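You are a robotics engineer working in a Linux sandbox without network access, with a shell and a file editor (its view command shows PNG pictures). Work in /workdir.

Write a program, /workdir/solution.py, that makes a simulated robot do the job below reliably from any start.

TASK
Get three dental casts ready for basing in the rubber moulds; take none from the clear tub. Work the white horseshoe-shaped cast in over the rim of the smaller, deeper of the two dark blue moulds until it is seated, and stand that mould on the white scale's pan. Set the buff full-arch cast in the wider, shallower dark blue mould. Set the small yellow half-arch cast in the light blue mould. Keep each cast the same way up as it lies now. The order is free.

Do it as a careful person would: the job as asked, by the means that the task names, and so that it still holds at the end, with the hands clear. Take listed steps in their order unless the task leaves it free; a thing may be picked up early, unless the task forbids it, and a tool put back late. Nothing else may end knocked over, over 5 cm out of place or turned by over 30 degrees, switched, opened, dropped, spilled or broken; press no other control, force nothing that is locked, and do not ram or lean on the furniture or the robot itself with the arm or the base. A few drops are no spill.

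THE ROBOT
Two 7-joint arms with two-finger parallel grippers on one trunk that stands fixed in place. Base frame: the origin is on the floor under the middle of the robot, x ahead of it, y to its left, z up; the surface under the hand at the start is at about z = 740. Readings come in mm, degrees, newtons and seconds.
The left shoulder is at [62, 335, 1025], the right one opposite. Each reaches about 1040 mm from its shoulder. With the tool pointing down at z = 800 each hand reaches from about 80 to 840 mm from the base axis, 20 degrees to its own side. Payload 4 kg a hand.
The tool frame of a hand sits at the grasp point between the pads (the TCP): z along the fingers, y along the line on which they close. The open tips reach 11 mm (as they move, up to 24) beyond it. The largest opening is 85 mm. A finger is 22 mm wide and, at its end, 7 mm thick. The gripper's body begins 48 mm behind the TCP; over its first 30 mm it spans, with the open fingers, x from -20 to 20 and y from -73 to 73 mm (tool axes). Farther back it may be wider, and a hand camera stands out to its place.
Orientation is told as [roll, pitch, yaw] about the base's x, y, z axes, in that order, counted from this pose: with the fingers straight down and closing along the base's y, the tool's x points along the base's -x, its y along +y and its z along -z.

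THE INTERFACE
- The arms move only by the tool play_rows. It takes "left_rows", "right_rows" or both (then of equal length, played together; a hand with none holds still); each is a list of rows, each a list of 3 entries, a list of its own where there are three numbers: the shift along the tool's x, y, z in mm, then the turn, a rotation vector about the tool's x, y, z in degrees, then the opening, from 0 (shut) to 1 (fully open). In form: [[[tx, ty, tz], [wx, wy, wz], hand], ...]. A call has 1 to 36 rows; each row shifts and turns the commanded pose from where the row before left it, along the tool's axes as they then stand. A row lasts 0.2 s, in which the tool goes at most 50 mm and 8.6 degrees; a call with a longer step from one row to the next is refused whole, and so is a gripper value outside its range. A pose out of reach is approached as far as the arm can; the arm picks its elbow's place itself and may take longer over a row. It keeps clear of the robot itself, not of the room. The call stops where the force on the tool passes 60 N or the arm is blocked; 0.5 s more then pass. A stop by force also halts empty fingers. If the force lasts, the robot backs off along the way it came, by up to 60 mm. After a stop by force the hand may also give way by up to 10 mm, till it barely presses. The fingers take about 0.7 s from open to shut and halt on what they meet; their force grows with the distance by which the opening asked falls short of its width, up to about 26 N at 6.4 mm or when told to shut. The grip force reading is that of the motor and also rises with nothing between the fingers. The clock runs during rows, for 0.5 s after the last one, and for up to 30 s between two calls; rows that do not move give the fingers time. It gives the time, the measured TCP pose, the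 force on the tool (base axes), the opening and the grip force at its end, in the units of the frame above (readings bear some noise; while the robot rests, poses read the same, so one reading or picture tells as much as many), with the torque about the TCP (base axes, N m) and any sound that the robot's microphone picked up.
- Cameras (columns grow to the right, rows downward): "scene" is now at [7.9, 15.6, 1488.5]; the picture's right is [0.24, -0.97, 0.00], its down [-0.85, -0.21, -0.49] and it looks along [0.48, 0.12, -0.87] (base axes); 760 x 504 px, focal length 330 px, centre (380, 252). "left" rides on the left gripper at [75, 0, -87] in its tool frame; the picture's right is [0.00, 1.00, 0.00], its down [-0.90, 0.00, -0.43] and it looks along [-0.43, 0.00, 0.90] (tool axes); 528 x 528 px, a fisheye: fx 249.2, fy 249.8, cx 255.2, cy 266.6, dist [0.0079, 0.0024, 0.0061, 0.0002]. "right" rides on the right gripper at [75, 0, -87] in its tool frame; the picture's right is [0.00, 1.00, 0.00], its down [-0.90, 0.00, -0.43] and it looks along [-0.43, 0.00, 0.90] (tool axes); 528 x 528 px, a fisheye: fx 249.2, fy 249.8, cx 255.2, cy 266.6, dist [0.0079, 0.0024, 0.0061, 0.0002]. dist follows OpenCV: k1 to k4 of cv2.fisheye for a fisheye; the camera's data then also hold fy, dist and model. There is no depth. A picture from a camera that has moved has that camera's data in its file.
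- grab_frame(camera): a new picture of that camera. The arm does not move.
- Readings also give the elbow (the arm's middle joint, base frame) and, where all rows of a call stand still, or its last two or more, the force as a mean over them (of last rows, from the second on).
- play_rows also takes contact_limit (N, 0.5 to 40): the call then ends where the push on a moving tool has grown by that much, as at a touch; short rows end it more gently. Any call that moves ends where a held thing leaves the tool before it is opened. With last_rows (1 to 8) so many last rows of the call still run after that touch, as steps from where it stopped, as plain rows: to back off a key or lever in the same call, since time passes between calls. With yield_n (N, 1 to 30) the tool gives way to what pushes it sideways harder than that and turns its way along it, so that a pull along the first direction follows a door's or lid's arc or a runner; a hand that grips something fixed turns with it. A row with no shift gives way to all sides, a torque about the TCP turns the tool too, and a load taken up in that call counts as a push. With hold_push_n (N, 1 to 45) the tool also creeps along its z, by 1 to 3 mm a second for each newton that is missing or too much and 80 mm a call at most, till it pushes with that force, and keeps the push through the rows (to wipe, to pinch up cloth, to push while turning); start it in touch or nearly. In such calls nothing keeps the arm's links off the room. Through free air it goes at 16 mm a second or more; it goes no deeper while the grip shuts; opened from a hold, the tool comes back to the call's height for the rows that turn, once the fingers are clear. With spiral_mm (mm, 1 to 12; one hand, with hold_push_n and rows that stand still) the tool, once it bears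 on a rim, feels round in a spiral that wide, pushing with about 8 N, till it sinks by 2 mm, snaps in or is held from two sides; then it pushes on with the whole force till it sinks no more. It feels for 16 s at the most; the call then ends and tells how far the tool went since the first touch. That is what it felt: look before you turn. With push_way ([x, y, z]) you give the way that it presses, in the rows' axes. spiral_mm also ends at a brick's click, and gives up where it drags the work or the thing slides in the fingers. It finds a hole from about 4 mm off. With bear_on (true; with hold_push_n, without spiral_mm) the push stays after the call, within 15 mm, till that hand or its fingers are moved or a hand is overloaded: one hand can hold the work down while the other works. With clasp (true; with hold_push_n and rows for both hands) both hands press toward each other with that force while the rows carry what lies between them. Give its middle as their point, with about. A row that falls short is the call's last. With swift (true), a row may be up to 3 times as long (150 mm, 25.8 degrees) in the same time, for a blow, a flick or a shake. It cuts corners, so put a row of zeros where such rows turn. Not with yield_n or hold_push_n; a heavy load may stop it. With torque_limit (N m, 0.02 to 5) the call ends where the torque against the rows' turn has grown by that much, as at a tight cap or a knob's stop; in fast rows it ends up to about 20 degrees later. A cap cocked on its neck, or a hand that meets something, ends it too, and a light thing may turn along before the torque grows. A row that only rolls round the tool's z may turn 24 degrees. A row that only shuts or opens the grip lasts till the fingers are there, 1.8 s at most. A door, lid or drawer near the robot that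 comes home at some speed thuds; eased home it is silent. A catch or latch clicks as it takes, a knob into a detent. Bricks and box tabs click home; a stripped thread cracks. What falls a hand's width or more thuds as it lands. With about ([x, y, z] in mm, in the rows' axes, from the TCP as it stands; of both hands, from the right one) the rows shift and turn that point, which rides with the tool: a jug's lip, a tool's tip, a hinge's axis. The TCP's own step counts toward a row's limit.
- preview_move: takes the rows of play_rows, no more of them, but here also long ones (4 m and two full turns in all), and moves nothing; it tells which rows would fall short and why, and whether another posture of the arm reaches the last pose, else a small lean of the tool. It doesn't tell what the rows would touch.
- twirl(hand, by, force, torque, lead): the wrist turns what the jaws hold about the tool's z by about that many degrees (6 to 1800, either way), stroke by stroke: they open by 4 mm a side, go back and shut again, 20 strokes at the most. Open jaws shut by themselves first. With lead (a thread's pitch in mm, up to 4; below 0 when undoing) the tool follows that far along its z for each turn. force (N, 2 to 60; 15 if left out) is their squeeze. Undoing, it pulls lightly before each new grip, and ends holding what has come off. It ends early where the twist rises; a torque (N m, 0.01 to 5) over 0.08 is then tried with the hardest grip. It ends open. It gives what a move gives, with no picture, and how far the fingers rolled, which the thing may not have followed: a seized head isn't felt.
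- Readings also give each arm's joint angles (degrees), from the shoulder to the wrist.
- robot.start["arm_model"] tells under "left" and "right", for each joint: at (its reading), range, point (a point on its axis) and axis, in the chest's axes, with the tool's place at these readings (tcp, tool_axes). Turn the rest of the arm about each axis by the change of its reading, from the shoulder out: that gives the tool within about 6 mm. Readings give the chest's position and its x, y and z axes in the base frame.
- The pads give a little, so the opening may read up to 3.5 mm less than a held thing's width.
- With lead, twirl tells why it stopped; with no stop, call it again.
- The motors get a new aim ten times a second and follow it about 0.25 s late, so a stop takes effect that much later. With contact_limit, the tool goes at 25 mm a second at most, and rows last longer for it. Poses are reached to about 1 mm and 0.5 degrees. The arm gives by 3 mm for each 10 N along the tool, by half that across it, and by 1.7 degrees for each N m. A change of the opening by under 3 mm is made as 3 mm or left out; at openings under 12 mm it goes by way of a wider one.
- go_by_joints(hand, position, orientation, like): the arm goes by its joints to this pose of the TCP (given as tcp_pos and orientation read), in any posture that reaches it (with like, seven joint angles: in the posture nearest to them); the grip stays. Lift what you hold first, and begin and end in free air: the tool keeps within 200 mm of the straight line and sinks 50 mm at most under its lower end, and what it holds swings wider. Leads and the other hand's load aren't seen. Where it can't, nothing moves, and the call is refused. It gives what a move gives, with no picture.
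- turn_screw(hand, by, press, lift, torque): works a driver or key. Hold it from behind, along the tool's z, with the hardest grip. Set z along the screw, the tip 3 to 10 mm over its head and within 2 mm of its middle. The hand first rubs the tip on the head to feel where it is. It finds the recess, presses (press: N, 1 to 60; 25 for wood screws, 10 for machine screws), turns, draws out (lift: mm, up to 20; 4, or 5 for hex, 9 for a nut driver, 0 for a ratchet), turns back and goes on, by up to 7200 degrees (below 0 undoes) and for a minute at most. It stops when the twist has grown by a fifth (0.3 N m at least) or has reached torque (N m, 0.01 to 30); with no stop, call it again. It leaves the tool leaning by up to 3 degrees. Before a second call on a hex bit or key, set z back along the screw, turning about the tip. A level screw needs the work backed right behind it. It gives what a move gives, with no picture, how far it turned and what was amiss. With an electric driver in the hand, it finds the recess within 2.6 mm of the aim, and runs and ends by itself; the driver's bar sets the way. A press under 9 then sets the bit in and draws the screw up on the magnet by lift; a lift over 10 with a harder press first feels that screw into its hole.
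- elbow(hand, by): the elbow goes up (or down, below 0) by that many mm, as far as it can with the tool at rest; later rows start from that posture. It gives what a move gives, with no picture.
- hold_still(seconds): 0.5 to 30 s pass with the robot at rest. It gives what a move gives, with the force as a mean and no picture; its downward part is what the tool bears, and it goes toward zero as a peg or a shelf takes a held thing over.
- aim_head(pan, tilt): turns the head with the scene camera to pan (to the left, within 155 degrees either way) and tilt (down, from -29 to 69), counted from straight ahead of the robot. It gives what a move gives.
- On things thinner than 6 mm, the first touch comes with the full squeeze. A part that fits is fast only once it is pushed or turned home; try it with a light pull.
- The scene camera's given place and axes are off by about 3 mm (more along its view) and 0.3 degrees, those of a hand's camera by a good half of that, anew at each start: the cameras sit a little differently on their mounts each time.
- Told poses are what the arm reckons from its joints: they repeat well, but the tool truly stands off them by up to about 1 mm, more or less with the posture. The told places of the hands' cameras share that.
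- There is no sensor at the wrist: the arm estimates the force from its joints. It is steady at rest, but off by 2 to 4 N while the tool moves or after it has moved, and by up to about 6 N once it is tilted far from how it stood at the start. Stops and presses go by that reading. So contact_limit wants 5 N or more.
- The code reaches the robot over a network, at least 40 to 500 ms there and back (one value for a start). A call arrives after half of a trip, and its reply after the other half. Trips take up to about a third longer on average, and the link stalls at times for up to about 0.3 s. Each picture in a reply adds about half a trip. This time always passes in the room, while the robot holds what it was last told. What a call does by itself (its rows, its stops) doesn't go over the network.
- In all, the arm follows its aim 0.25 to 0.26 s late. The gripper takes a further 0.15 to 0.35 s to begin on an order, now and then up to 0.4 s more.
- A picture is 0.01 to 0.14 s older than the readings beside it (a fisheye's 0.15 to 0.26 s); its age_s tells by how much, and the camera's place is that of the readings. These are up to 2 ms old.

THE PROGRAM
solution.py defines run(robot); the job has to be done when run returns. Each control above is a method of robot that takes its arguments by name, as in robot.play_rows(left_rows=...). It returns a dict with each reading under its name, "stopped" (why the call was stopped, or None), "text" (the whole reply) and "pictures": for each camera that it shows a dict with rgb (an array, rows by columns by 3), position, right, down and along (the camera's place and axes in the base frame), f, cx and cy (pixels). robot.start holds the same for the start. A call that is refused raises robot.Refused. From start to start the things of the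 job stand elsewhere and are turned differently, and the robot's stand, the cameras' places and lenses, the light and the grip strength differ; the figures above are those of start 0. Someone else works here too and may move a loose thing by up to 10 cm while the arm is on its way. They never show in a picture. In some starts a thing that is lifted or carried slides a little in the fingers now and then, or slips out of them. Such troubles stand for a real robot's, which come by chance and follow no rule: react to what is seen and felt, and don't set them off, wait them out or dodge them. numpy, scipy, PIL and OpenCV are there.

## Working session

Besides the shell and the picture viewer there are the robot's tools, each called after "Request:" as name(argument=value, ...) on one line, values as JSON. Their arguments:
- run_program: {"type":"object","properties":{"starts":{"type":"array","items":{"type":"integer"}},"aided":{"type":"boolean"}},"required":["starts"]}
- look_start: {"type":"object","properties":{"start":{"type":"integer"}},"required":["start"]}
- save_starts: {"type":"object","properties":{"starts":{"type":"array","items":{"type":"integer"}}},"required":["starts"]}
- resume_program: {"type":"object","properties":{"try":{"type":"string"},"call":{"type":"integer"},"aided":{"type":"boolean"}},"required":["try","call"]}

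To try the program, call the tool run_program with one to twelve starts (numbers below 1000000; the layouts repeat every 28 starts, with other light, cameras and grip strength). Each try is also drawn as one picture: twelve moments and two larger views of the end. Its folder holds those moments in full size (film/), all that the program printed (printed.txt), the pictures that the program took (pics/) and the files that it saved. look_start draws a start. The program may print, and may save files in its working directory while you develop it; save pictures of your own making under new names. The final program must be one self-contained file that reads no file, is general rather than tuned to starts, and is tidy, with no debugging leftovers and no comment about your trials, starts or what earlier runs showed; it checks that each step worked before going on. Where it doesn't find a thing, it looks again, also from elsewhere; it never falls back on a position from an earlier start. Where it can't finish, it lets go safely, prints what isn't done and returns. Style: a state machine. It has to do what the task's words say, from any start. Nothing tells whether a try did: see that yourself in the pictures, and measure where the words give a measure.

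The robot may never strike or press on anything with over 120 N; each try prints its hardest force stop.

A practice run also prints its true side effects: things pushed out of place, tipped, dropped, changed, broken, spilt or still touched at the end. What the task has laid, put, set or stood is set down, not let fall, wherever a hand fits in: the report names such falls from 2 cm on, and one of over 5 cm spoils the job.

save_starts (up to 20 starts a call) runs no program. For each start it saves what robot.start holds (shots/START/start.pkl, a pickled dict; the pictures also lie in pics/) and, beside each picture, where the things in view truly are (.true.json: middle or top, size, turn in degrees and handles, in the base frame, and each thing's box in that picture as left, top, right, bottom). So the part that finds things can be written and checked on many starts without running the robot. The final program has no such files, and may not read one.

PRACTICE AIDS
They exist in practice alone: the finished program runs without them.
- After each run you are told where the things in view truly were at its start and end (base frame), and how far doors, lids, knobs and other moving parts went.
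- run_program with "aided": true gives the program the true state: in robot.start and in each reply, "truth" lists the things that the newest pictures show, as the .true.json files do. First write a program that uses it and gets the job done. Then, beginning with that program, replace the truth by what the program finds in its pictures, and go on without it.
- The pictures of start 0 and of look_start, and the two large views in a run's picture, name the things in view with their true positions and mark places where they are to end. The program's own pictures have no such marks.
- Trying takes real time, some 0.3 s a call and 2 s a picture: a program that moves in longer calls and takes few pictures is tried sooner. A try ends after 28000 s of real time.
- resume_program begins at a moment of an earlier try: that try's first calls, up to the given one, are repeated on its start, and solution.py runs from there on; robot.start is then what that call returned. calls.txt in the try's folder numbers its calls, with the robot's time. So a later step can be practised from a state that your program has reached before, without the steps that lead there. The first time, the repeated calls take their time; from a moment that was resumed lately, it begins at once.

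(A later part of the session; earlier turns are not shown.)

Request:
run_program(starts=[395,398,399,404,407,408,411,413,416,417,418,419])

```text
start 395: the program ran to its end; ended at 222 s after 123 calls; force stops 0; side effects: none; picture: runs/053_start395/film.png
truly, at the start (base frame, mm): white lower cast middle [479.0, 309.0, 752.0], turned 54.0 degrees; medium base former middle [791.0, 244.0, 754.0], turned 22.0 degrees; kitchen scale pan top [658.0, -150.0, 758.0], turned -90.0 degrees; buff upper cast middle [729.0, 122.0, 754.0], turned -167.0 degrees; large base former middle [888.0, 21.0, 750.0], turned 73.0 degrees; numbered yellow part cast middle [587.0, 223.0, 751.0], turned 39.0 degrees; small base former middle [603.0, 62.0, 756.0], turned -105.0 degrees; hollow printed model middle [506.0, 443.0, 754.0], turned -90.0 degrees; white cast scrap middle [642.0, 506.0, 767.0], turned -66.0 degrees; yellow cast scrap middle [695.0, 474.0, 778.0], turned -130.0 degrees; yellow cast scrap middle [678.0, 495.0, 774.0], turned -121.0 degrees; kitchen scale tare button middle [554.0, -205.0, 759.0], slid to -0.0 (shut 0.0, open 2.0); blue impression tray middle [701.0, 521.0, 782.0], turned 139.0 degrees; yellow upper cast middle [685.0, 483.0, 757.0], turned 33.0 degrees; buff cast scrap middle [674.0, 517.0, 765.0], turned -144.0 degrees; yellow cast scrap middle [691.0, 544.0, 784.0], turned -157.0 degrees
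truly, at the end (base frame, mm): white lower cast middle [656.0, -137.0, 773.0], turned -54.0 degrees; medium base former middle [654.0, -138.0, 772.0], turned -54.0 degrees; kitchen scale pan top [658.0, -150.0, 758.0], turned -90.0 degrees; buff upper cast middle [886.0, 25.0, 758.0], turned -76.0 degrees; large base former middle [888.0, 21.0, 750.0], turned 73.0 degrees; numbered yellow part cast middle [602.0, 70.0, 755.0], turned -36.0 degrees; small base former middle [603.0, 62.0, 756.0], turned -105.0 degrees; hollow printed model middle [506.0, 443.0, 754.0], turned -90.0 degrees; printed arch model middle [538.0, 562.0, 751.0], turned -90.0 degrees; white cast scrap middle [642.0, 506.0, 767.0], turned -66.0 degrees; collet ring middle [538.0, 694.0, 753.0], turned to 0.0 degrees (shut 0.0, open 60.0); handpiece middle [534.0, 698.0, 753.0], turned 53.0 degrees; yellow cast scrap middle [678.0, 495.0, 774.0], turned -121.0 degrees; yellow cast scrap middle [672.0, 544.0, 772.0], turned -146.0 degrees; kitchen scale tare button middle [554.0, -205.0, 759.0], slid to -0.0 (shut 0.0, open 2.0); blue impression tray middle [701.0, 521.0, 782.0], turned 139.0 degrees
truly, parts that move: kitchen scale tare button slides from 0 (shut) to 2 (open) mm: -0 at the start, -0 to -0 on the way, -0 at the end; collet ring turns from 0 (shut) to 60 (open) degrees: 0 at the start, 0 to 0 on the way, 0 at the end
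Done: the three casts are in their moulds, and the deep mould stands on the scale.

start 398: the program ran to its end; ended at 383 s after 174 calls; force stops 0; side effects: none; picture: runs/053_start398/film.png
truly, at the start (base frame, mm): white lower cast middle [602.0, 245.0, 752.0], turned -34.0 degrees; medium base former middle [401.0, 262.0, 754.0], turned -177.0 degrees; kitchen scale pan top [608.0, -250.0, 758.0], turned -90.0 degrees; buff upper cast middle [761.0, 264.0, 754.0], turned 179.0 degrees; large base former middle [592.0, -62.0, 750.0], turned -6.0 degrees; numbered yellow part cast middle [454.0, 118.0, 751.0], turned 130.0 degrees; small base former middle [397.0, -201.0, 756.0], turned 15.0 degrees; kitchen scale middle [590.0, -250.0, 749.0], turned -90.0 degrees; kitchen scale tare button middle [504.0, -305.0, 759.0], slid to -0.0 (shut 0.0, open 2.0); hollow printed model middle [456.0, 343.0, 754.0], turned -90.0 degrees; pumice jar lid middle [790.0, 40.0, 811.0], turned -90.0 degrees; yellow cast scrap middle [645.0, 374.0, 778.0], turned -130.0 degrees; white cast scrap middle [592.0, 406.0, 767.0], turned -66.0 degrees; yellow cast scrap middle [628.0, 395.0, 774.0], turned -121.0 degrees; pumice jar middle [790.0, 40.0, 777.0], turned -90.0 degrees; blue impression tray middle [651.0, 421.0, 782.0], turned 139.0 degrees
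truly, at the end (base frame, mm): white lower cast middle [609.0, -251.0, 773.0], turned -74.0 degrees; medium base former middle [609.0, -251.0, 772.0], turned -75.0 degrees; kitchen scale pan top [608.0, -250.0, 758.0], turned -90.0 degrees; buff upper cast middle [590.0, -56.0, 758.0], turned 64.0 degrees; large base former middle [592.0, -62.0, 750.0], turned -6.0 degrees; numbered yellow part cast middle [390.0, -202.0, 755.0], turned 84.0 degrees; small base former middle [397.0, -200.0, 756.0], turned 15.0 degrees; printed arch model middle [488.0, 462.0, 751.0], turned -90.0 degrees; hollow printed model middle [456.0, 343.0, 754.0], turned -90.0 degrees; handpiece middle [484.0, 598.0, 753.0], turned 53.0 degrees; collet ring middle [488.0, 594.0, 753.0], turned to 0.0 degrees (shut 0.0, open 60.0); kitchen scale tare button middle [504.0, -305.0, 759.0], slid to -0.0 (shut 0.0, open 2.0); white cast scrap middle [592.0, 406.0, 767.0], turned -66.0 degrees; premolar denture tooth middle [523.0, 633.0, 743.0], turned -40.0 degrees; pink wax rod middle [528.0, 628.0, 742.0], turned -141.0 degrees; yellow cast scrap middle [622.0, 444.0, 772.0], turned -146.0 degrees
truly, parts that move: kitchen scale tare button slides from 0 (shut) to 2 (open) mm: -0 at the start, -0 to -0 on the way, -0 at the end; collet ring turns from 0 (shut) to 60 (open) degrees: 0 at the start, 0 to 0 on the way, 0 at the end
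Setback: the left arm was stopped: stopped in row 5 (left hand): the held thing left the tool; the commanded pose is now the measured one
Done: the three casts are in their moulds, and the deep mould stands on the scale.

start 399: the program ran to its end; ended at 274 s after 136 calls; force stops 0; side effects: none; picture: runs/053_start399/film.png
truly, at the start (base frame, mm): white lower cast middle [428.0, 223.0, 752.0], turned 145.0 degrees; medium base former middle [539.0, 154.0, 754.0], turned -86.0 degrees; kitchen scale pan top [608.0, -200.0, 758.0], turned -90.0 degrees; buff upper cast middle [643.0, 318.0, 754.0], turned 156.0 degrees; large base former middle [665.0, 29.0, 750.0], turned 152.0 degrees; numbered yellow part cast middle [381.0, 115.0, 751.0], turned -115.0 degrees; small base former middle [479.0, 8.0, 756.0], turned -25.0 degrees; kitchen scale middle [590.0, -200.0, 749.0], turned -90.0 degrees; kitchen scale tare button middle [504.0, -255.0, 759.0], slid to -0.0 (shut 0.0, open 2.0); hollow printed model middle [456.0, 393.0, 754.0], turned -90.0 degrees; white cast scrap middle [592.0, 456.0, 767.0], turned -66.0 degrees; yellow cast scrap middle [645.0, 424.0, 778.0], turned -130.0 degrees; yellow cast scrap middle [628.0, 445.0, 774.0], turned -121.0 degrees; blue impression tray middle [651.0, 471.0, 782.0], turned 139.0 degrees; printed arch model middle [488.0, 512.0, 751.0], turned -90.0 degrees; yellow upper cast middle [635.0, 433.0, 757.0], turned 33.0 degrees
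truly, at the end (base frame, mm): white lower cast middle [610.0, -197.0, 773.0], turned -59.0 degrees; medium base former middle [607.0, -199.0, 772.0], turned -59.0 degrees; kitchen scale pan top [608.0, -200.0, 758.0], turned -90.0 degrees; buff upper cast middle [664.0, 23.0, 758.0], turned -18.0 degrees; large base former middle [665.0, 29.0, 750.0], turned 152.0 degrees; numbered yellow part cast middle [473.0, 8.0, 755.0], turned 49.0 degrees; small base former middle [479.0, 8.0, 756.0], turned -25.0 degrees; hollow printed model middle [456.0, 393.0, 754.0], turned -90.0 degrees; printed arch model middle [488.0, 512.0, 751.0], turned -90.0 degrees; collet ring middle [488.0, 644.0, 753.0], turned to 0.0 degrees (shut 0.0, open 60.0); handpiece middle [484.0, 648.0, 753.0], turned 53.0 degrees; white cast scrap middle [592.0, 456.0, 767.0], turned -66.0 degrees; kitchen scale tare button middle [504.0, -255.0, 759.0], slid to -0.0 (shut 0.0, open 2.0); yellow cast scrap middle [622.0, 494.0, 772.0], turned -146.0 degrees; yellow cast scrap middle [628.0, 445.0, 774.0], turned -121.0 degrees; buff cast scrap middle [624.0, 467.0, 765.0], turned -144.0 degrees
truly, parts that move: kitchen scale tare button slides from 0 (shut) to 2 (open) mm: -0 at the start, -0 to -0 on the way, -0 at the end; collet ring turns from 0 (shut) to 60 (open) degrees: 0 at the start, 0 to 0 on the way, 0 at the end
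Setback: the left arm was stopped: stopped in row 4 (left hand): the held thing left the tool; the commanded pose is now the measured one
Done: the three casts are in their moulds, and the deep mould stands on the scale.

start 404: the program ran to its end; ended at 272 s after 126 calls; force stops 0; side effects: none; picture: runs/053_start404/film.png
truly, at the start (base frame, mm): white lower cast middle [610.0, 173.0, 752.0], turned -57.0 degrees; medium base former middle [415.0, 121.0, 754.0], turned 38.0 degrees; kitchen scale pan top [608.0, -250.0, 758.0], turned -90.0 degrees; buff upper cast middle [821.0, 383.0, 754.0], turned 77.0 degrees; large base former middle [412.0, -67.0, 750.0], turned -103.0 degrees; numbered yellow part cast middle [667.0, 7.0, 751.0], turned 110.0 degrees; small base former middle [535.0, -66.0, 756.0], turned 135.0 degrees; hollow printed model middle [456.0, 343.0, 754.0], turned -90.0 degrees; yellow cast scrap middle [645.0, 374.0, 778.0], turned -130.0 degrees; white cast scrap middle [592.0, 406.0, 767.0], turned -66.0 degrees; yellow cast scrap middle [628.0, 395.0, 774.0], turned -121.0 degrees; yellow upper cast middle [635.0, 383.0, 757.0], turned 33.0 degrees; blue impression tray middle [651.0, 421.0, 782.0], turned 139.0 degrees; buff cast scrap middle [623.0, 417.0, 765.0], turned -144.0 degrees; printed arch model middle [488.0, 462.0, 751.0], turned -90.0 degrees; clear tub middle [654.0, 415.0, 774.0], turned -148.0 degrees
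truly, at the end (base frame, mm): white lower cast middle [609.0, -248.0, 773.0], turned -59.0 degrees; medium base former middle [609.0, -248.0, 772.0], turned -61.0 degrees; kitchen scale pan top [608.0, -250.0, 758.0], turned -90.0 degrees; buff upper cast middle [422.0, -63.0, 758.0], turned -72.0 degrees; large base former middle [412.0, -67.0, 750.0], turned -103.0 degrees; numbered yellow part cast middle [544.0, -68.0, 755.0], turned -153.0 degrees; small base former middle [535.0, -66.0, 756.0], turned 136.0 degrees; printed arch model middle [488.0, 462.0, 751.0], turned -90.0 degrees; hollow printed model middle [456.0, 343.0, 754.0], turned -90.0 degrees; handpiece middle [484.0, 598.0, 753.0], turned 53.0 degrees; collet ring middle [488.0, 594.0, 753.0], turned to 0.0 degrees (shut 0.0, open 60.0); kitchen scale tare button middle [504.0, -305.0, 759.0], slid to -0.0 (shut 0.0, open 2.0); white cast scrap middle [592.0, 406.0, 767.0], turned -66.0 degrees; yellow cast scrap middle [622.0, 444.0, 772.0], turned -146.0 degrees; yellow cast scrap middle [641.0, 444.0, 784.0], turned -157.0 degrees; yellow cast scrap middle [628.0, 395.0, 774.0], turned -121.0 degrees
truly, parts that move: collet ring turns from 0 (shut) to 60 (open) degrees: 0 at the start, 0 to 0 on the way, 0 at the end; kitchen scale tare button slides from 0 (shut) to 2 (open) mm: -0 at the start, -0 to -0 on the way, -0 at the end
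Done: the three casts are in their moulds, and the deep mould stands on the scale.

start 407: the program ran to its end; ended at 312 s after 140 calls; force stops 0; side effects: none; picture: runs/053_start407/film.png
truly, at the start (base frame, mm): white lower cast middle [650.0, 181.0, 752.0], turned -20.0 degrees; medium base former middle [368.0, 219.0, 754.0], turned 45.0 degrees; kitchen scale pan top [558.0, -150.0, 758.0], turned -90.0 degrees; buff upper cast middle [824.0, 161.0, 754.0], turned 80.0 degrees; large base former middle [538.0, 57.0, 750.0], turned 70.0 degrees; numbered yellow part cast middle [549.0, 258.0, 751.0], turned 97.0 degrees; small base former middle [395.0, 77.0, 756.0], turned -71.0 degrees; yellow cast scrap middle [595.0, 474.0, 778.0], turned -130.0 degrees; hollow printed model middle [406.0, 443.0, 754.0], turned -90.0 degrees; yellow cast scrap middle [578.0, 495.0, 774.0], turned -121.0 degrees; white cast scrap middle [542.0, 506.0, 767.0], turned -66.0 degrees; yellow upper cast middle [585.0, 483.0, 757.0], turned 33.0 degrees; blue impression tray middle [601.0, 521.0, 782.0], turned 139.0 degrees; buff cast scrap middle [574.0, 517.0, 765.0], turned -144.0 degrees; clear tub middle [604.0, 515.0, 774.0], turned -148.0 degrees; yellow cast scrap middle [591.0, 544.0, 784.0], turned -157.0 degrees
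truly, at the end (base frame, mm): white lower cast middle [557.0, -147.0, 773.0], turned 32.0 degrees; medium base former middle [558.0, -149.0, 772.0], turned 31.0 degrees; kitchen scale pan top [558.0, -150.0, 758.0], turned -90.0 degrees; buff upper cast middle [531.0, 55.0, 758.0], turned 117.0 degrees; large base former middle [538.0, 57.0, 750.0], turned 70.0 degrees; numbered yellow part cast middle [389.0, 81.0, 755.0], turned 1.0 degrees; small base former middle [395.0, 77.0, 756.0], turned -71.0 degrees; hollow printed model middle [406.0, 443.0, 754.0], turned -90.0 degrees; printed arch model middle [438.0, 562.0, 751.0], turned -90.0 degrees; white cast scrap middle [542.0, 506.0, 767.0], turned -66.0 degrees; yellow cast scrap middle [578.0, 495.0, 774.0], turned -121.0 degrees; yellow cast scrap middle [572.0, 544.0, 772.0], turned -146.0 degrees; blue impression tray middle [601.0, 521.0, 782.0], turned 139.0 degrees; yellow cast scrap middle [591.0, 544.0, 784.0], turned -157.0 degrees; yellow cast scrap middle [595.0, 474.0, 778.0], turned -130.0 degrees; collet ring middle [438.0, 694.0, 753.0], turned to 0.0 degrees (shut 0.0, open 60.0)
truly, parts that move: kitchen scale tare button slides from 0 (shut) to 2 (open) mm: -0 at the start, -0 to -0 on the way, -0 at the end; collet ring turns from 0 (shut) to 60 (open) degrees: 0 at the start, 0 to 0 on the way, 0 at the end
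Done: the three casts are in their moulds, and the deep mould stands on the scale.

start 408: the program ran to its end; ended at 233 s after 125 calls; force stops 0; side effects: none; picture: runs/053_start408/film.png
truly, at the start (base frame, mm): white lower cast middle [683.0, 274.0, 752.0], turned -59.0 degrees; medium base former middle [377.0, 283.0, 754.0], turned -88.0 degrees; kitchen scale pan top [608.0, -150.0, 758.0], turned -90.0 degrees; buff upper cast middle [468.0, 280.0, 754.0], turned -15.0 degrees; large base former middle [668.0, 77.0, 750.0], turned -92.0 degrees; numbered yellow part cast middle [450.0, 140.0, 751.0], turned 136.0 degrees; small base former middle [457.0, 4.0, 756.0], turned -164.0 degrees; hollow printed model middle [456.0, 443.0, 754.0], turned -90.0 degrees; white cast scrap middle [592.0, 506.0, 767.0], turned -66.0 degrees; yellow cast scrap middle [645.0, 474.0, 778.0], turned -130.0 degrees; yellow cast scrap middle [628.0, 495.0, 774.0], turned -121.0 degrees; blue impression tray middle [651.0, 521.0, 782.0], turned 139.0 degrees; buff cast scrap middle [624.0, 517.0, 765.0], turned -144.0 degrees; yellow upper cast middle [635.0, 483.0, 757.0], turned 33.0 degrees; yellow cast scrap middle [641.0, 544.0, 784.0], turned -157.0 degrees; yellow cast scrap middle [622.0, 544.0, 772.0], turned -146.0 degrees
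truly, at the end (base frame, mm): white lower cast middle [605.0, -151.0, 773.0], turned 104.0 degrees; medium base former middle [607.0, -151.0, 772.0], turned 105.0 degrees; kitchen scale pan top [608.0, -150.0, 758.0], turned -90.0 degrees; buff upper cast middle [674.0, 76.0, 758.0], turned 96.0 degrees; large base former middle [668.0, 77.0, 750.0], turned -92.0 degrees; numbered yellow part cast middle [462.0, 8.0, 755.0], turned -91.0 degrees; small base former middle [457.0, 4.0, 756.0], turned -164.0 degrees; hollow printed model middle [456.0, 443.0, 754.0], turned -90.0 degrees; printed arch model middle [488.0, 562.0, 751.0], turned -90.0 degrees; white cast scrap middle [592.0, 506.0, 767.0], turned -66.0 degrees; collet ring middle [488.0, 694.0, 753.0], turned to 0.0 degrees (shut 0.0, open 60.0); handpiece middle [484.0, 698.0, 753.0], turned 53.0 degrees; yellow cast scrap middle [628.0, 495.0, 774.0], turned -121.0 degrees; yellow cast scrap middle [622.0, 544.0, 772.0], turned -146.0 degrees; blue impression tray middle [651.0, 521.0, 782.0], turned 139.0 degrees; yellow cast scrap middle [641.0, 544.0, 784.0], turned -157.0 degrees
truly, parts that move: collet ring turns from 0 (shut) to 60 (open) degrees: 0 at the start, 0 to 0 on the way, 0 at the end; kitchen scale tare button slides from 0 (shut) to 2 (open) mm: -0 at the start, -0 to -0 on the way, -0 at the end
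Done: the three casts are in their moulds, and the deep mould stands on the scale.

start 411: the program ran to its end; ended at 284 s after 125 calls; force stops 0; side effects: none; picture: runs/053_start411/film.png
truly, at the start (base frame, mm): white lower cast middle [382.0, 226.0, 752.0], turned 78.0 degrees; medium base former middle [511.0, 316.0, 754.0], turned 173.0 degrees; kitchen scale pan top [608.0, -200.0, 758.0], turned -90.0 degrees; buff upper cast middle [652.0, 327.0, 754.0], turned -86.0 degrees; large base former middle [811.0, -124.0, 750.0], turned 59.0 degrees; numbered yellow part cast middle [472.0, 172.0, 751.0], turned 172.0 degrees; small base former middle [388.0, -87.0, 756.0], turned -71.0 degrees; yellow cast scrap middle [645.0, 424.0, 778.0], turned -130.0 degrees; blue impression tray middle [651.0, 471.0, 782.0], turned 139.0 degrees; yellow cast scrap middle [628.0, 445.0, 774.0], turned -121.0 degrees; white cast scrap middle [592.0, 456.0, 767.0], turned -66.0 degrees; yellow cast scrap middle [641.0, 494.0, 784.0], turned -157.0 degrees; buff cast scrap middle [624.0, 467.0, 765.0], turned -144.0 degrees; yellow upper cast middle [635.0, 433.0, 757.0], turned 33.0 degrees; yellow cast scrap middle [622.0, 494.0, 772.0], turned -146.0 degrees; clear tub middle [654.0, 465.0, 774.0], turned -148.0 degrees
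truly, at the end (base frame, mm): white lower cast middle [605.0, -201.0, 773.0], turned 136.0 degrees; medium base former middle [607.0, -199.0, 772.0], turned 135.0 degrees; kitchen scale pan top [608.0, -200.0, 758.0], turned -90.0 degrees; buff upper cast middle [805.0, -122.0, 758.0], turned -114.0 degrees; large base former middle [811.0, -124.0, 750.0], turned 59.0 degrees; numbered yellow part cast middle [383.0, -82.0, 755.0], turned -3.0 degrees; small base former middle [388.0, -87.0, 756.0], turned -71.0 degrees; hollow printed model middle [456.0, 393.0, 754.0], turned -90.0 degrees; printed arch model middle [488.0, 512.0, 751.0], turned -90.0 degrees; collet ring middle [488.0, 644.0, 753.0], turned to 0.0 degrees (shut 0.0, open 60.0); handpiece middle [484.0, 648.0, 753.0], turned 53.0 degrees; white cast scrap middle [592.0, 456.0, 767.0], turned -66.0 degrees; kitchen scale tare button middle [504.0, -255.0, 759.0], slid to -0.0 (shut 0.0, open 2.0); yellow cast scrap middle [622.0, 494.0, 772.0], turned -146.0 degrees; yellow cast scrap middle [628.0, 445.0, 774.0], turned -121.0 degrees; yellow cast scrap middle [641.0, 494.0, 784.0], turned -157.0 degrees
truly, parts that move: collet ring turns from 0 (shut) to 60 (open) degrees: 0 at the start, 0 to 0 on the way, 0 at the end; kitchen scale tare button slides from 0 (shut) to 2 (open) mm: -0 at the start, -0 to -0 on the way, -0 at the end
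Done: the three casts are in their moulds, and the deep mould stands on the scale.

start 413: the program ran to its end; ended at 429 s after 181 calls; force stops 0; side effects: none; picture: runs/053_start413/film.png
truly, at the start (base frame, mm): white lower cast middle [461.0, 320.0, 752.0], turned 169.0 degrees; medium base former middle [391.0, 226.0, 754.0], turned -86.0 degrees; kitchen scale pan top [608.0, -200.0, 758.0], turned -90.0 degrees; buff upper cast middle [792.0, 224.0, 754.0], turned -118.0 degrees; large base former middle [679.0, -16.0, 750.0], turned -172.0 degrees; numbered yellow part cast middle [668.0, 126.0, 751.0], turned -2.0 degrees; small base former middle [511.0, -26.0, 756.0], turned -46.0 degrees; hollow printed model middle [456.0, 393.0, 754.0], turned -90.0 degrees; yellow cast scrap middle [645.0, 424.0, 778.0], turned -130.0 degrees; white cast scrap middle [592.0, 456.0, 767.0], turned -66.0 degrees; yellow cast scrap middle [627.0, 446.0, 774.0], turned -121.0 degrees; blue impression tray middle [651.0, 472.0, 782.0], turned 139.0 degrees; yellow upper cast middle [635.0, 433.0, 757.0], turned 33.0 degrees; buff cast scrap middle [623.0, 467.0, 765.0], turned -144.0 degrees; yellow cast scrap middle [641.0, 495.0, 784.0], turned -157.0 degrees; yellow cast scrap middle [622.0, 494.0, 772.0], turned -146.0 degrees
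truly, at the end (base frame, mm): white lower cast middle [613.0, -198.0, 773.0], turned -74.0 degrees; medium base former middle [611.0, -198.0, 772.0], turned -74.0 degrees; kitchen scale pan top [608.0, -200.0, 758.0], turned -90.0 degrees; buff upper cast middle [679.0, -22.0, 758.0], turned -103.0 degrees; large base former middle [679.0, -16.0, 750.0], turned -172.0 degrees; numbered yellow part cast middle [507.0, -23.0, 755.0], turned 27.0 degrees; small base former middle [512.0, -25.0, 756.0], turned -47.0 degrees; hollow printed model middle [456.0, 393.0, 754.0], turned -90.0 degrees; printed arch model middle [488.0, 512.0, 751.0], turned -90.0 degrees; collet ring middle [488.0, 644.0, 753.0], turned to 0.0 degrees (shut 0.0, open 60.0); handpiece middle [484.0, 648.0, 753.0], turned 53.0 degrees; white cast scrap middle [592.0, 456.0, 767.0], turned -66.0 degrees; kitchen scale tare button middle [504.0, -255.0, 759.0], slid to -0.0 (shut 0.0, open 2.0); yellow cast scrap middle [622.0, 494.0, 772.0], turned -146.0 degrees; yellow cast scrap middle [627.0, 446.0, 774.0], turned -121.0 degrees; yellow cast scrap middle [641.0, 495.0, 784.0], turned -157.0 degrees
truly, parts that move: collet ring turns from 0 (shut) to 60 (open) degrees: 0 at the start, 0 to 0 on the way, 0 at the end; kitchen scale tare button slides from 0 (shut) to 2 (open) mm: -0 at the start, -0 to -0 on the way, -0 at the end
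Setback: the left arm was stopped: stopped in row 10 (left hand): the held thing left the tool; the commanded pose is now the measured one
Setback: the right arm was stopped: stopped in row 17 (right hand): the held thing left the tool; the commanded pose is now the measured one
Done: the three casts are in their moulds, and the deep mould stands on the scale.

start 416: the program ran to its end; ended at 320 s after 151 calls; force stops 0; side effects: none; picture: runs/053_start416/film.png
truly, at the start (base frame, mm): white lower cast middle [427.0, 234.0, 752.0], turned -109.0 degrees; medium base former middle [743.0, 133.0, 754.0], turned -167.0 degrees; kitchen scale pan top [658.0, -200.0, 758.0], turned -90.0 degrees; buff upper cast middle [856.0, 389.0, 754.0], turned -74.0 degrees; large base former middle [565.0, -36.0, 750.0], turned -20.0 degrees; numbered yellow part cast middle [598.0, 155.0, 751.0], turned 160.0 degrees; small base former middle [448.0, -145.0, 756.0], turned 7.0 degrees; kitchen scale tare button middle [554.0, -255.0, 759.0], slid to -0.0 (shut 0.0, open 2.0); kitchen scale middle [640.0, -200.0, 749.0], turned -90.0 degrees; hollow printed model middle [506.0, 393.0, 754.0], turned -90.0 degrees; printed arch model middle [538.0, 512.0, 751.0], turned -90.0 degrees; white cast scrap middle [642.0, 456.0, 767.0], turned -66.0 degrees; yellow cast scrap middle [678.0, 445.0, 774.0], turned -121.0 degrees; yellow cast scrap middle [695.0, 424.0, 778.0], turned -130.0 degrees; blue impression tray middle [701.0, 471.0, 782.0], turned 139.0 degrees; buff cast scrap middle [674.0, 467.0, 765.0], turned -144.0 degrees
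truly, at the end (base frame, mm): white lower cast middle [659.0, -199.0, 773.0], turned -72.0 degrees; medium base former middle [661.0, -198.0, 772.0], turned -76.0 degrees; kitchen scale pan top [658.0, -200.0, 758.0], turned -90.0 degrees; buff upper cast middle [566.0, -29.0, 758.0], turned 168.0 degrees; large base former middle [565.0, -36.0, 750.0], turned -20.0 degrees; numbered yellow part cast middle [441.0, -147.0, 755.0], turned 77.0 degrees; small base former middle [448.0, -145.0, 756.0], turned 7.0 degrees; hollow printed model middle [506.0, 393.0, 754.0], turned -90.0 degrees; printed arch model middle [538.0, 512.0, 751.0], turned -90.0 degrees; handpiece middle [534.0, 648.0, 753.0], turned 53.0 degrees; collet ring middle [538.0, 644.0, 753.0], turned to 0.0 degrees (shut 0.0, open 60.0); fine bur middle [470.0, 715.0, 750.0], turned 54.0 degrees; white cast scrap middle [642.0, 456.0, 767.0], turned -66.0 degrees; kitchen scale tare button middle [554.0, -255.0, 759.0], slid to -0.0 (shut 0.0, open 2.0); yellow cast scrap middle [672.0, 494.0, 772.0], turned -146.0 degrees; premolar denture tooth middle [573.0, 683.0, 743.0], turned -40.0 degrees
truly, parts that move: kitchen scale tare button slides from 0 (shut) to 2 (open) mm: -0 at the start, -0 to -0 on the way, -0 at the end; collet ring turns from 0 (shut) to 60 (open) degrees: 0 at the start, 0 to 0 on the way, 0 at the end
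Setback: the left arm was stopped: stopped in row 8 (left hand): the held thing left the tool; the commanded pose is now the measured one
Done: the three casts are in their moulds, and the deep mould stands on the scale.

start 417: the program ran to its end; ended at 219 s after 109 calls; force stops 0; side effects: none; picture: runs/053_start417/film.png
truly, at the start (base frame, mm): white lower cast middle [525.0, 302.0, 752.0], turned 25.0 degrees; medium base former middle [639.0, 195.0, 754.0], turned 150.0 degrees; kitchen scale pan top [558.0, -150.0, 758.0], turned -90.0 degrees; buff upper cast middle [805.0, 422.0, 754.0], turned -37.0 degrees; large base former middle [762.0, -74.0, 750.0], turned 73.0 degrees; numbered yellow part cast middle [329.0, 300.0, 751.0], turned -24.0 degrees; small base former middle [445.0, 71.0, 756.0], turned -168.0 degrees; blue impression tray middle [601.0, 522.0, 782.0], turned 139.0 degrees; yellow cast scrap middle [595.0, 474.0, 778.0], turned -130.0 degrees; yellow cast scrap middle [591.0, 545.0, 784.0], turned -157.0 degrees; yellow cast scrap middle [577.0, 496.0, 774.0], turned -121.0 degrees; kitchen scale middle [540.0, -150.0, 749.0], turned -90.0 degrees; white cast scrap middle [542.0, 506.0, 767.0], turned -66.0 degrees; yellow cast scrap middle [572.0, 544.0, 772.0], turned -146.0 degrees; clear tub middle [603.0, 516.0, 774.0], turned -147.0 degrees; buff cast scrap middle [573.0, 517.0, 765.0], turned -144.0 degrees
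truly, at the end (base frame, mm): white lower cast middle [557.0, -148.0, 773.0], turned 29.0 degrees; medium base former middle [558.0, -150.0, 772.0], turned 30.0 degrees; kitchen scale pan top [558.0, -150.0, 758.0], turned -90.0 degrees; buff upper cast middle [758.0, -71.0, 758.0], turned -97.0 degrees; large base former middle [762.0, -74.0, 750.0], turned 73.0 degrees; numbered yellow part cast middle [450.0, 70.0, 755.0], turned -95.0 degrees; small base former middle [445.0, 69.0, 756.0], turned -169.0 degrees; hollow printed model middle [406.0, 443.0, 754.0], turned -90.0 degrees; printed arch model middle [438.0, 562.0, 751.0], turned -90.0 degrees; white cast scrap middle [542.0, 506.0, 767.0], turned -66.0 degrees; yellow cast scrap middle [577.0, 496.0, 774.0], turned -121.0 degrees; yellow cast scrap middle [572.0, 544.0, 772.0], turned -146.0 degrees; blue impression tray middle [601.0, 522.0, 782.0], turned 139.0 degrees; yellow cast scrap middle [595.0, 474.0, 778.0], turned -130.0 degrees; yellow cast scrap middle [591.0, 545.0, 784.0], turned -157.0 degrees; collet ring middle [438.0, 694.0, 753.0], turned to 0.0 degrees (shut 0.0, open 60.0)
truly, parts that move: kitchen scale tare button slides from 0 (shut) to 2 (open) mm: -0 at the start, -0 to -0 on the way, -0 at the end; collet ring turns from 0 (shut) to 60 (open) degrees: 0 at the start, 0 to 0 on the way, 0 at the end
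Done: the three casts are in their moulds, and the deep mould stands on the scale.

start 418: the program ran to its end; ended at 439 s after 195 calls; force stops 0; side effects: none; picture: runs/053_start418/film.png
truly, at the start (base frame, mm): white lower cast middle [644.0, 186.0, 752.0], turned 169.0 degrees; medium base former middle [475.0, 164.0, 754.0], turned -80.0 degrees; kitchen scale pan top [658.0, -250.0, 758.0], turned -90.0 degrees; buff upper cast middle [873.0, 323.0, 754.0], turned 129.0 degrees; large base former middle [882.0, -115.0, 750.0], turned 58.0 degrees; numbered yellow part cast middle [621.0, 88.0, 751.0], turned 22.0 degrees; small base former middle [485.0, -59.0, 756.0], turned -123.0 degrees; hollow printed model middle [506.0, 343.0, 754.0], turned -90.0 degrees; kitchen scale middle [640.0, -250.0, 749.0], turned -90.0 degrees; kitchen scale tare button middle [554.0, -305.0, 759.0], slid to -0.0 (shut 0.0, open 2.0); white cast scrap middle [642.0, 406.0, 767.0], turned -66.0 degrees; printed arch model middle [538.0, 462.0, 751.0], turned -90.0 degrees; yellow cast scrap middle [695.0, 374.0, 778.0], turned -130.0 degrees; yellow cast scrap middle [678.0, 395.0, 774.0], turned -121.0 degrees; blue impression tray middle [701.0, 421.0, 782.0], turned 139.0 degrees; yellow upper cast middle [685.0, 383.0, 757.0], turned 33.0 degrees
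truly, at the end (base frame, mm): white lower cast middle [660.0, -252.0, 773.0], turned 127.0 degrees; medium base former middle [662.0, -250.0, 772.0], turned 127.0 degrees; kitchen scale pan top [658.0, -250.0, 758.0], turned -90.0 degrees; buff upper cast middle [876.0, -111.0, 758.0], turned -113.0 degrees; large base former middle [882.0, -115.0, 750.0], turned 58.0 degrees; numbered yellow part cast middle [486.0, -51.0, 755.0], turned -54.0 degrees; small base former middle [485.0, -59.0, 756.0], turned -123.0 degrees; printed arch model middle [538.0, 462.0, 751.0], turned -90.0 degrees; hollow printed model middle [506.0, 343.0, 754.0], turned -90.0 degrees; handpiece middle [534.0, 598.0, 753.0], turned 53.0 degrees; collet ring middle [538.0, 594.0, 753.0], turned to 0.0 degrees (shut 0.0, open 60.0); kitchen scale tare button middle [554.0, -305.0, 759.0], slid to -0.0 (shut 0.0, open 2.0); premolar denture tooth middle [573.0, 633.0, 743.0], turned -40.0 degrees; pink wax rod middle [578.0, 628.0, 742.0], turned -141.0 degrees; white cast scrap middle [642.0, 406.0, 767.0], turned -66.0 degrees; yellow cast scrap middle [672.0, 444.0, 772.0], turned -146.0 degrees
truly, parts that move: kitchen scale tare button slides from 0 (shut) to 2 (open) mm: -0 at the start, -0 to -0 on the way, -0 at the end; collet ring turns from 0 (shut) to 60 (open) degrees: 0 at the start, 0 to 0 on the way, 0 at the end
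Setback: the left arm was stopped: stopped in row 7 (left hand): the held thing left the tool; the commanded pose is now the measured one
Setback: the left arm was stopped: stopped in row 13 (left hand): the held thing left the tool; the commanded pose is now the measured one
Done: the three casts are in their moulds, and the deep mould stands on the scale.

start 419: the program ran to its end; ended at 273 s after 134 calls; force stops 0; side effects: none; picture: runs/053_start419/film.png
truly, at the start (base frame, mm): white lower cast middle [397.0, 54.0, 752.0], turned 26.0 degrees; medium base former middle [378.0, 299.0, 754.0], turned -127.0 degrees; kitchen scale pan top [558.0, -200.0, 758.0], turned -90.0 degrees; buff upper cast middle [754.0, 246.0, 754.0], turned 152.0 degrees; large base former middle [517.0, 12.0, 750.0], turned 141.0 degrees; numbered yellow part cast middle [504.0, 233.0, 751.0], turned -55.0 degrees; small base former middle [361.0, -83.0, 756.0], turned -43.0 degrees; blue impression tray middle [601.0, 471.0, 782.0], turned 139.0 degrees; yellow cast scrap middle [578.0, 445.0, 774.0], turned -121.0 degrees; yellow cast scrap middle [595.0, 424.0, 778.0], turned -130.0 degrees; white cast scrap middle [542.0, 456.0, 767.0], turned -66.0 degrees; yellow cast scrap middle [591.0, 494.0, 784.0], turned -157.0 degrees; yellow cast scrap middle [572.0, 494.0, 772.0], turned -146.0 degrees; buff cast scrap middle [574.0, 467.0, 765.0], turned -144.0 degrees; clear tub middle [604.0, 465.0, 774.0], turned -148.0 degrees; yellow upper cast middle [585.0, 433.0, 757.0], turned 33.0 degrees
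truly, at the end (base frame, mm): white lower cast middle [561.0, -199.0, 773.0], turned -76.0 degrees; medium base former middle [559.0, -199.0, 772.0], turned -75.0 degrees; kitchen scale pan top [558.0, -200.0, 758.0], turned -90.0 degrees; buff upper cast middle [517.0, 9.0, 758.0], turned -27.0 degrees; large base former middle [517.0, 12.0, 750.0], turned 141.0 degrees; numbered yellow part cast middle [356.0, -82.0, 755.0], turned 29.0 degrees; small base former middle [361.0, -83.0, 756.0], turned -43.0 degrees; hollow printed model middle [406.0, 393.0, 754.0], turned -90.0 degrees; printed arch model middle [438.0, 512.0, 751.0], turned -90.0 degrees; white cast scrap middle [542.0, 456.0, 767.0], turned -66.0 degrees; collet ring middle [438.0, 644.0, 753.0], turned to 0.0 degrees (shut 0.0, open 60.0); handpiece middle [434.0, 648.0, 753.0], turned 53.0 degrees; yellow cast scrap middle [572.0, 494.0, 772.0], turned -146.0 degrees; yellow cast scrap middle [578.0, 445.0, 774.0], turned -121.0 degrees; yellow cast scrap middle [591.0, 494.0, 784.0], turned -157.0 degrees; buff cast scrap middle [574.0, 467.0, 765.0], turned -144.0 degrees
truly, parts that move: collet ring turns from 0 (shut) to 60 (open) degrees: 0 at the start, 0 to 0 on the way, 0 at the end; kitchen scale tare button slides from 0 (shut) to 2 (open) mm: -0 at the start, -0 to -0 on the way, -0 at the end
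Setback: the fingers find no hold on the deep mould
Done: the three casts are in their moulds, and the deep mould stands on the scale.
```

```bash
cd /workdir && cmp solution.py dev/final_v3.py && echo same && wc -l solution.py && grep -n "open(\|np.load\|pickle\|imwrite\|truth" solution.py | head
```

```text
same
1600 solution.py
```

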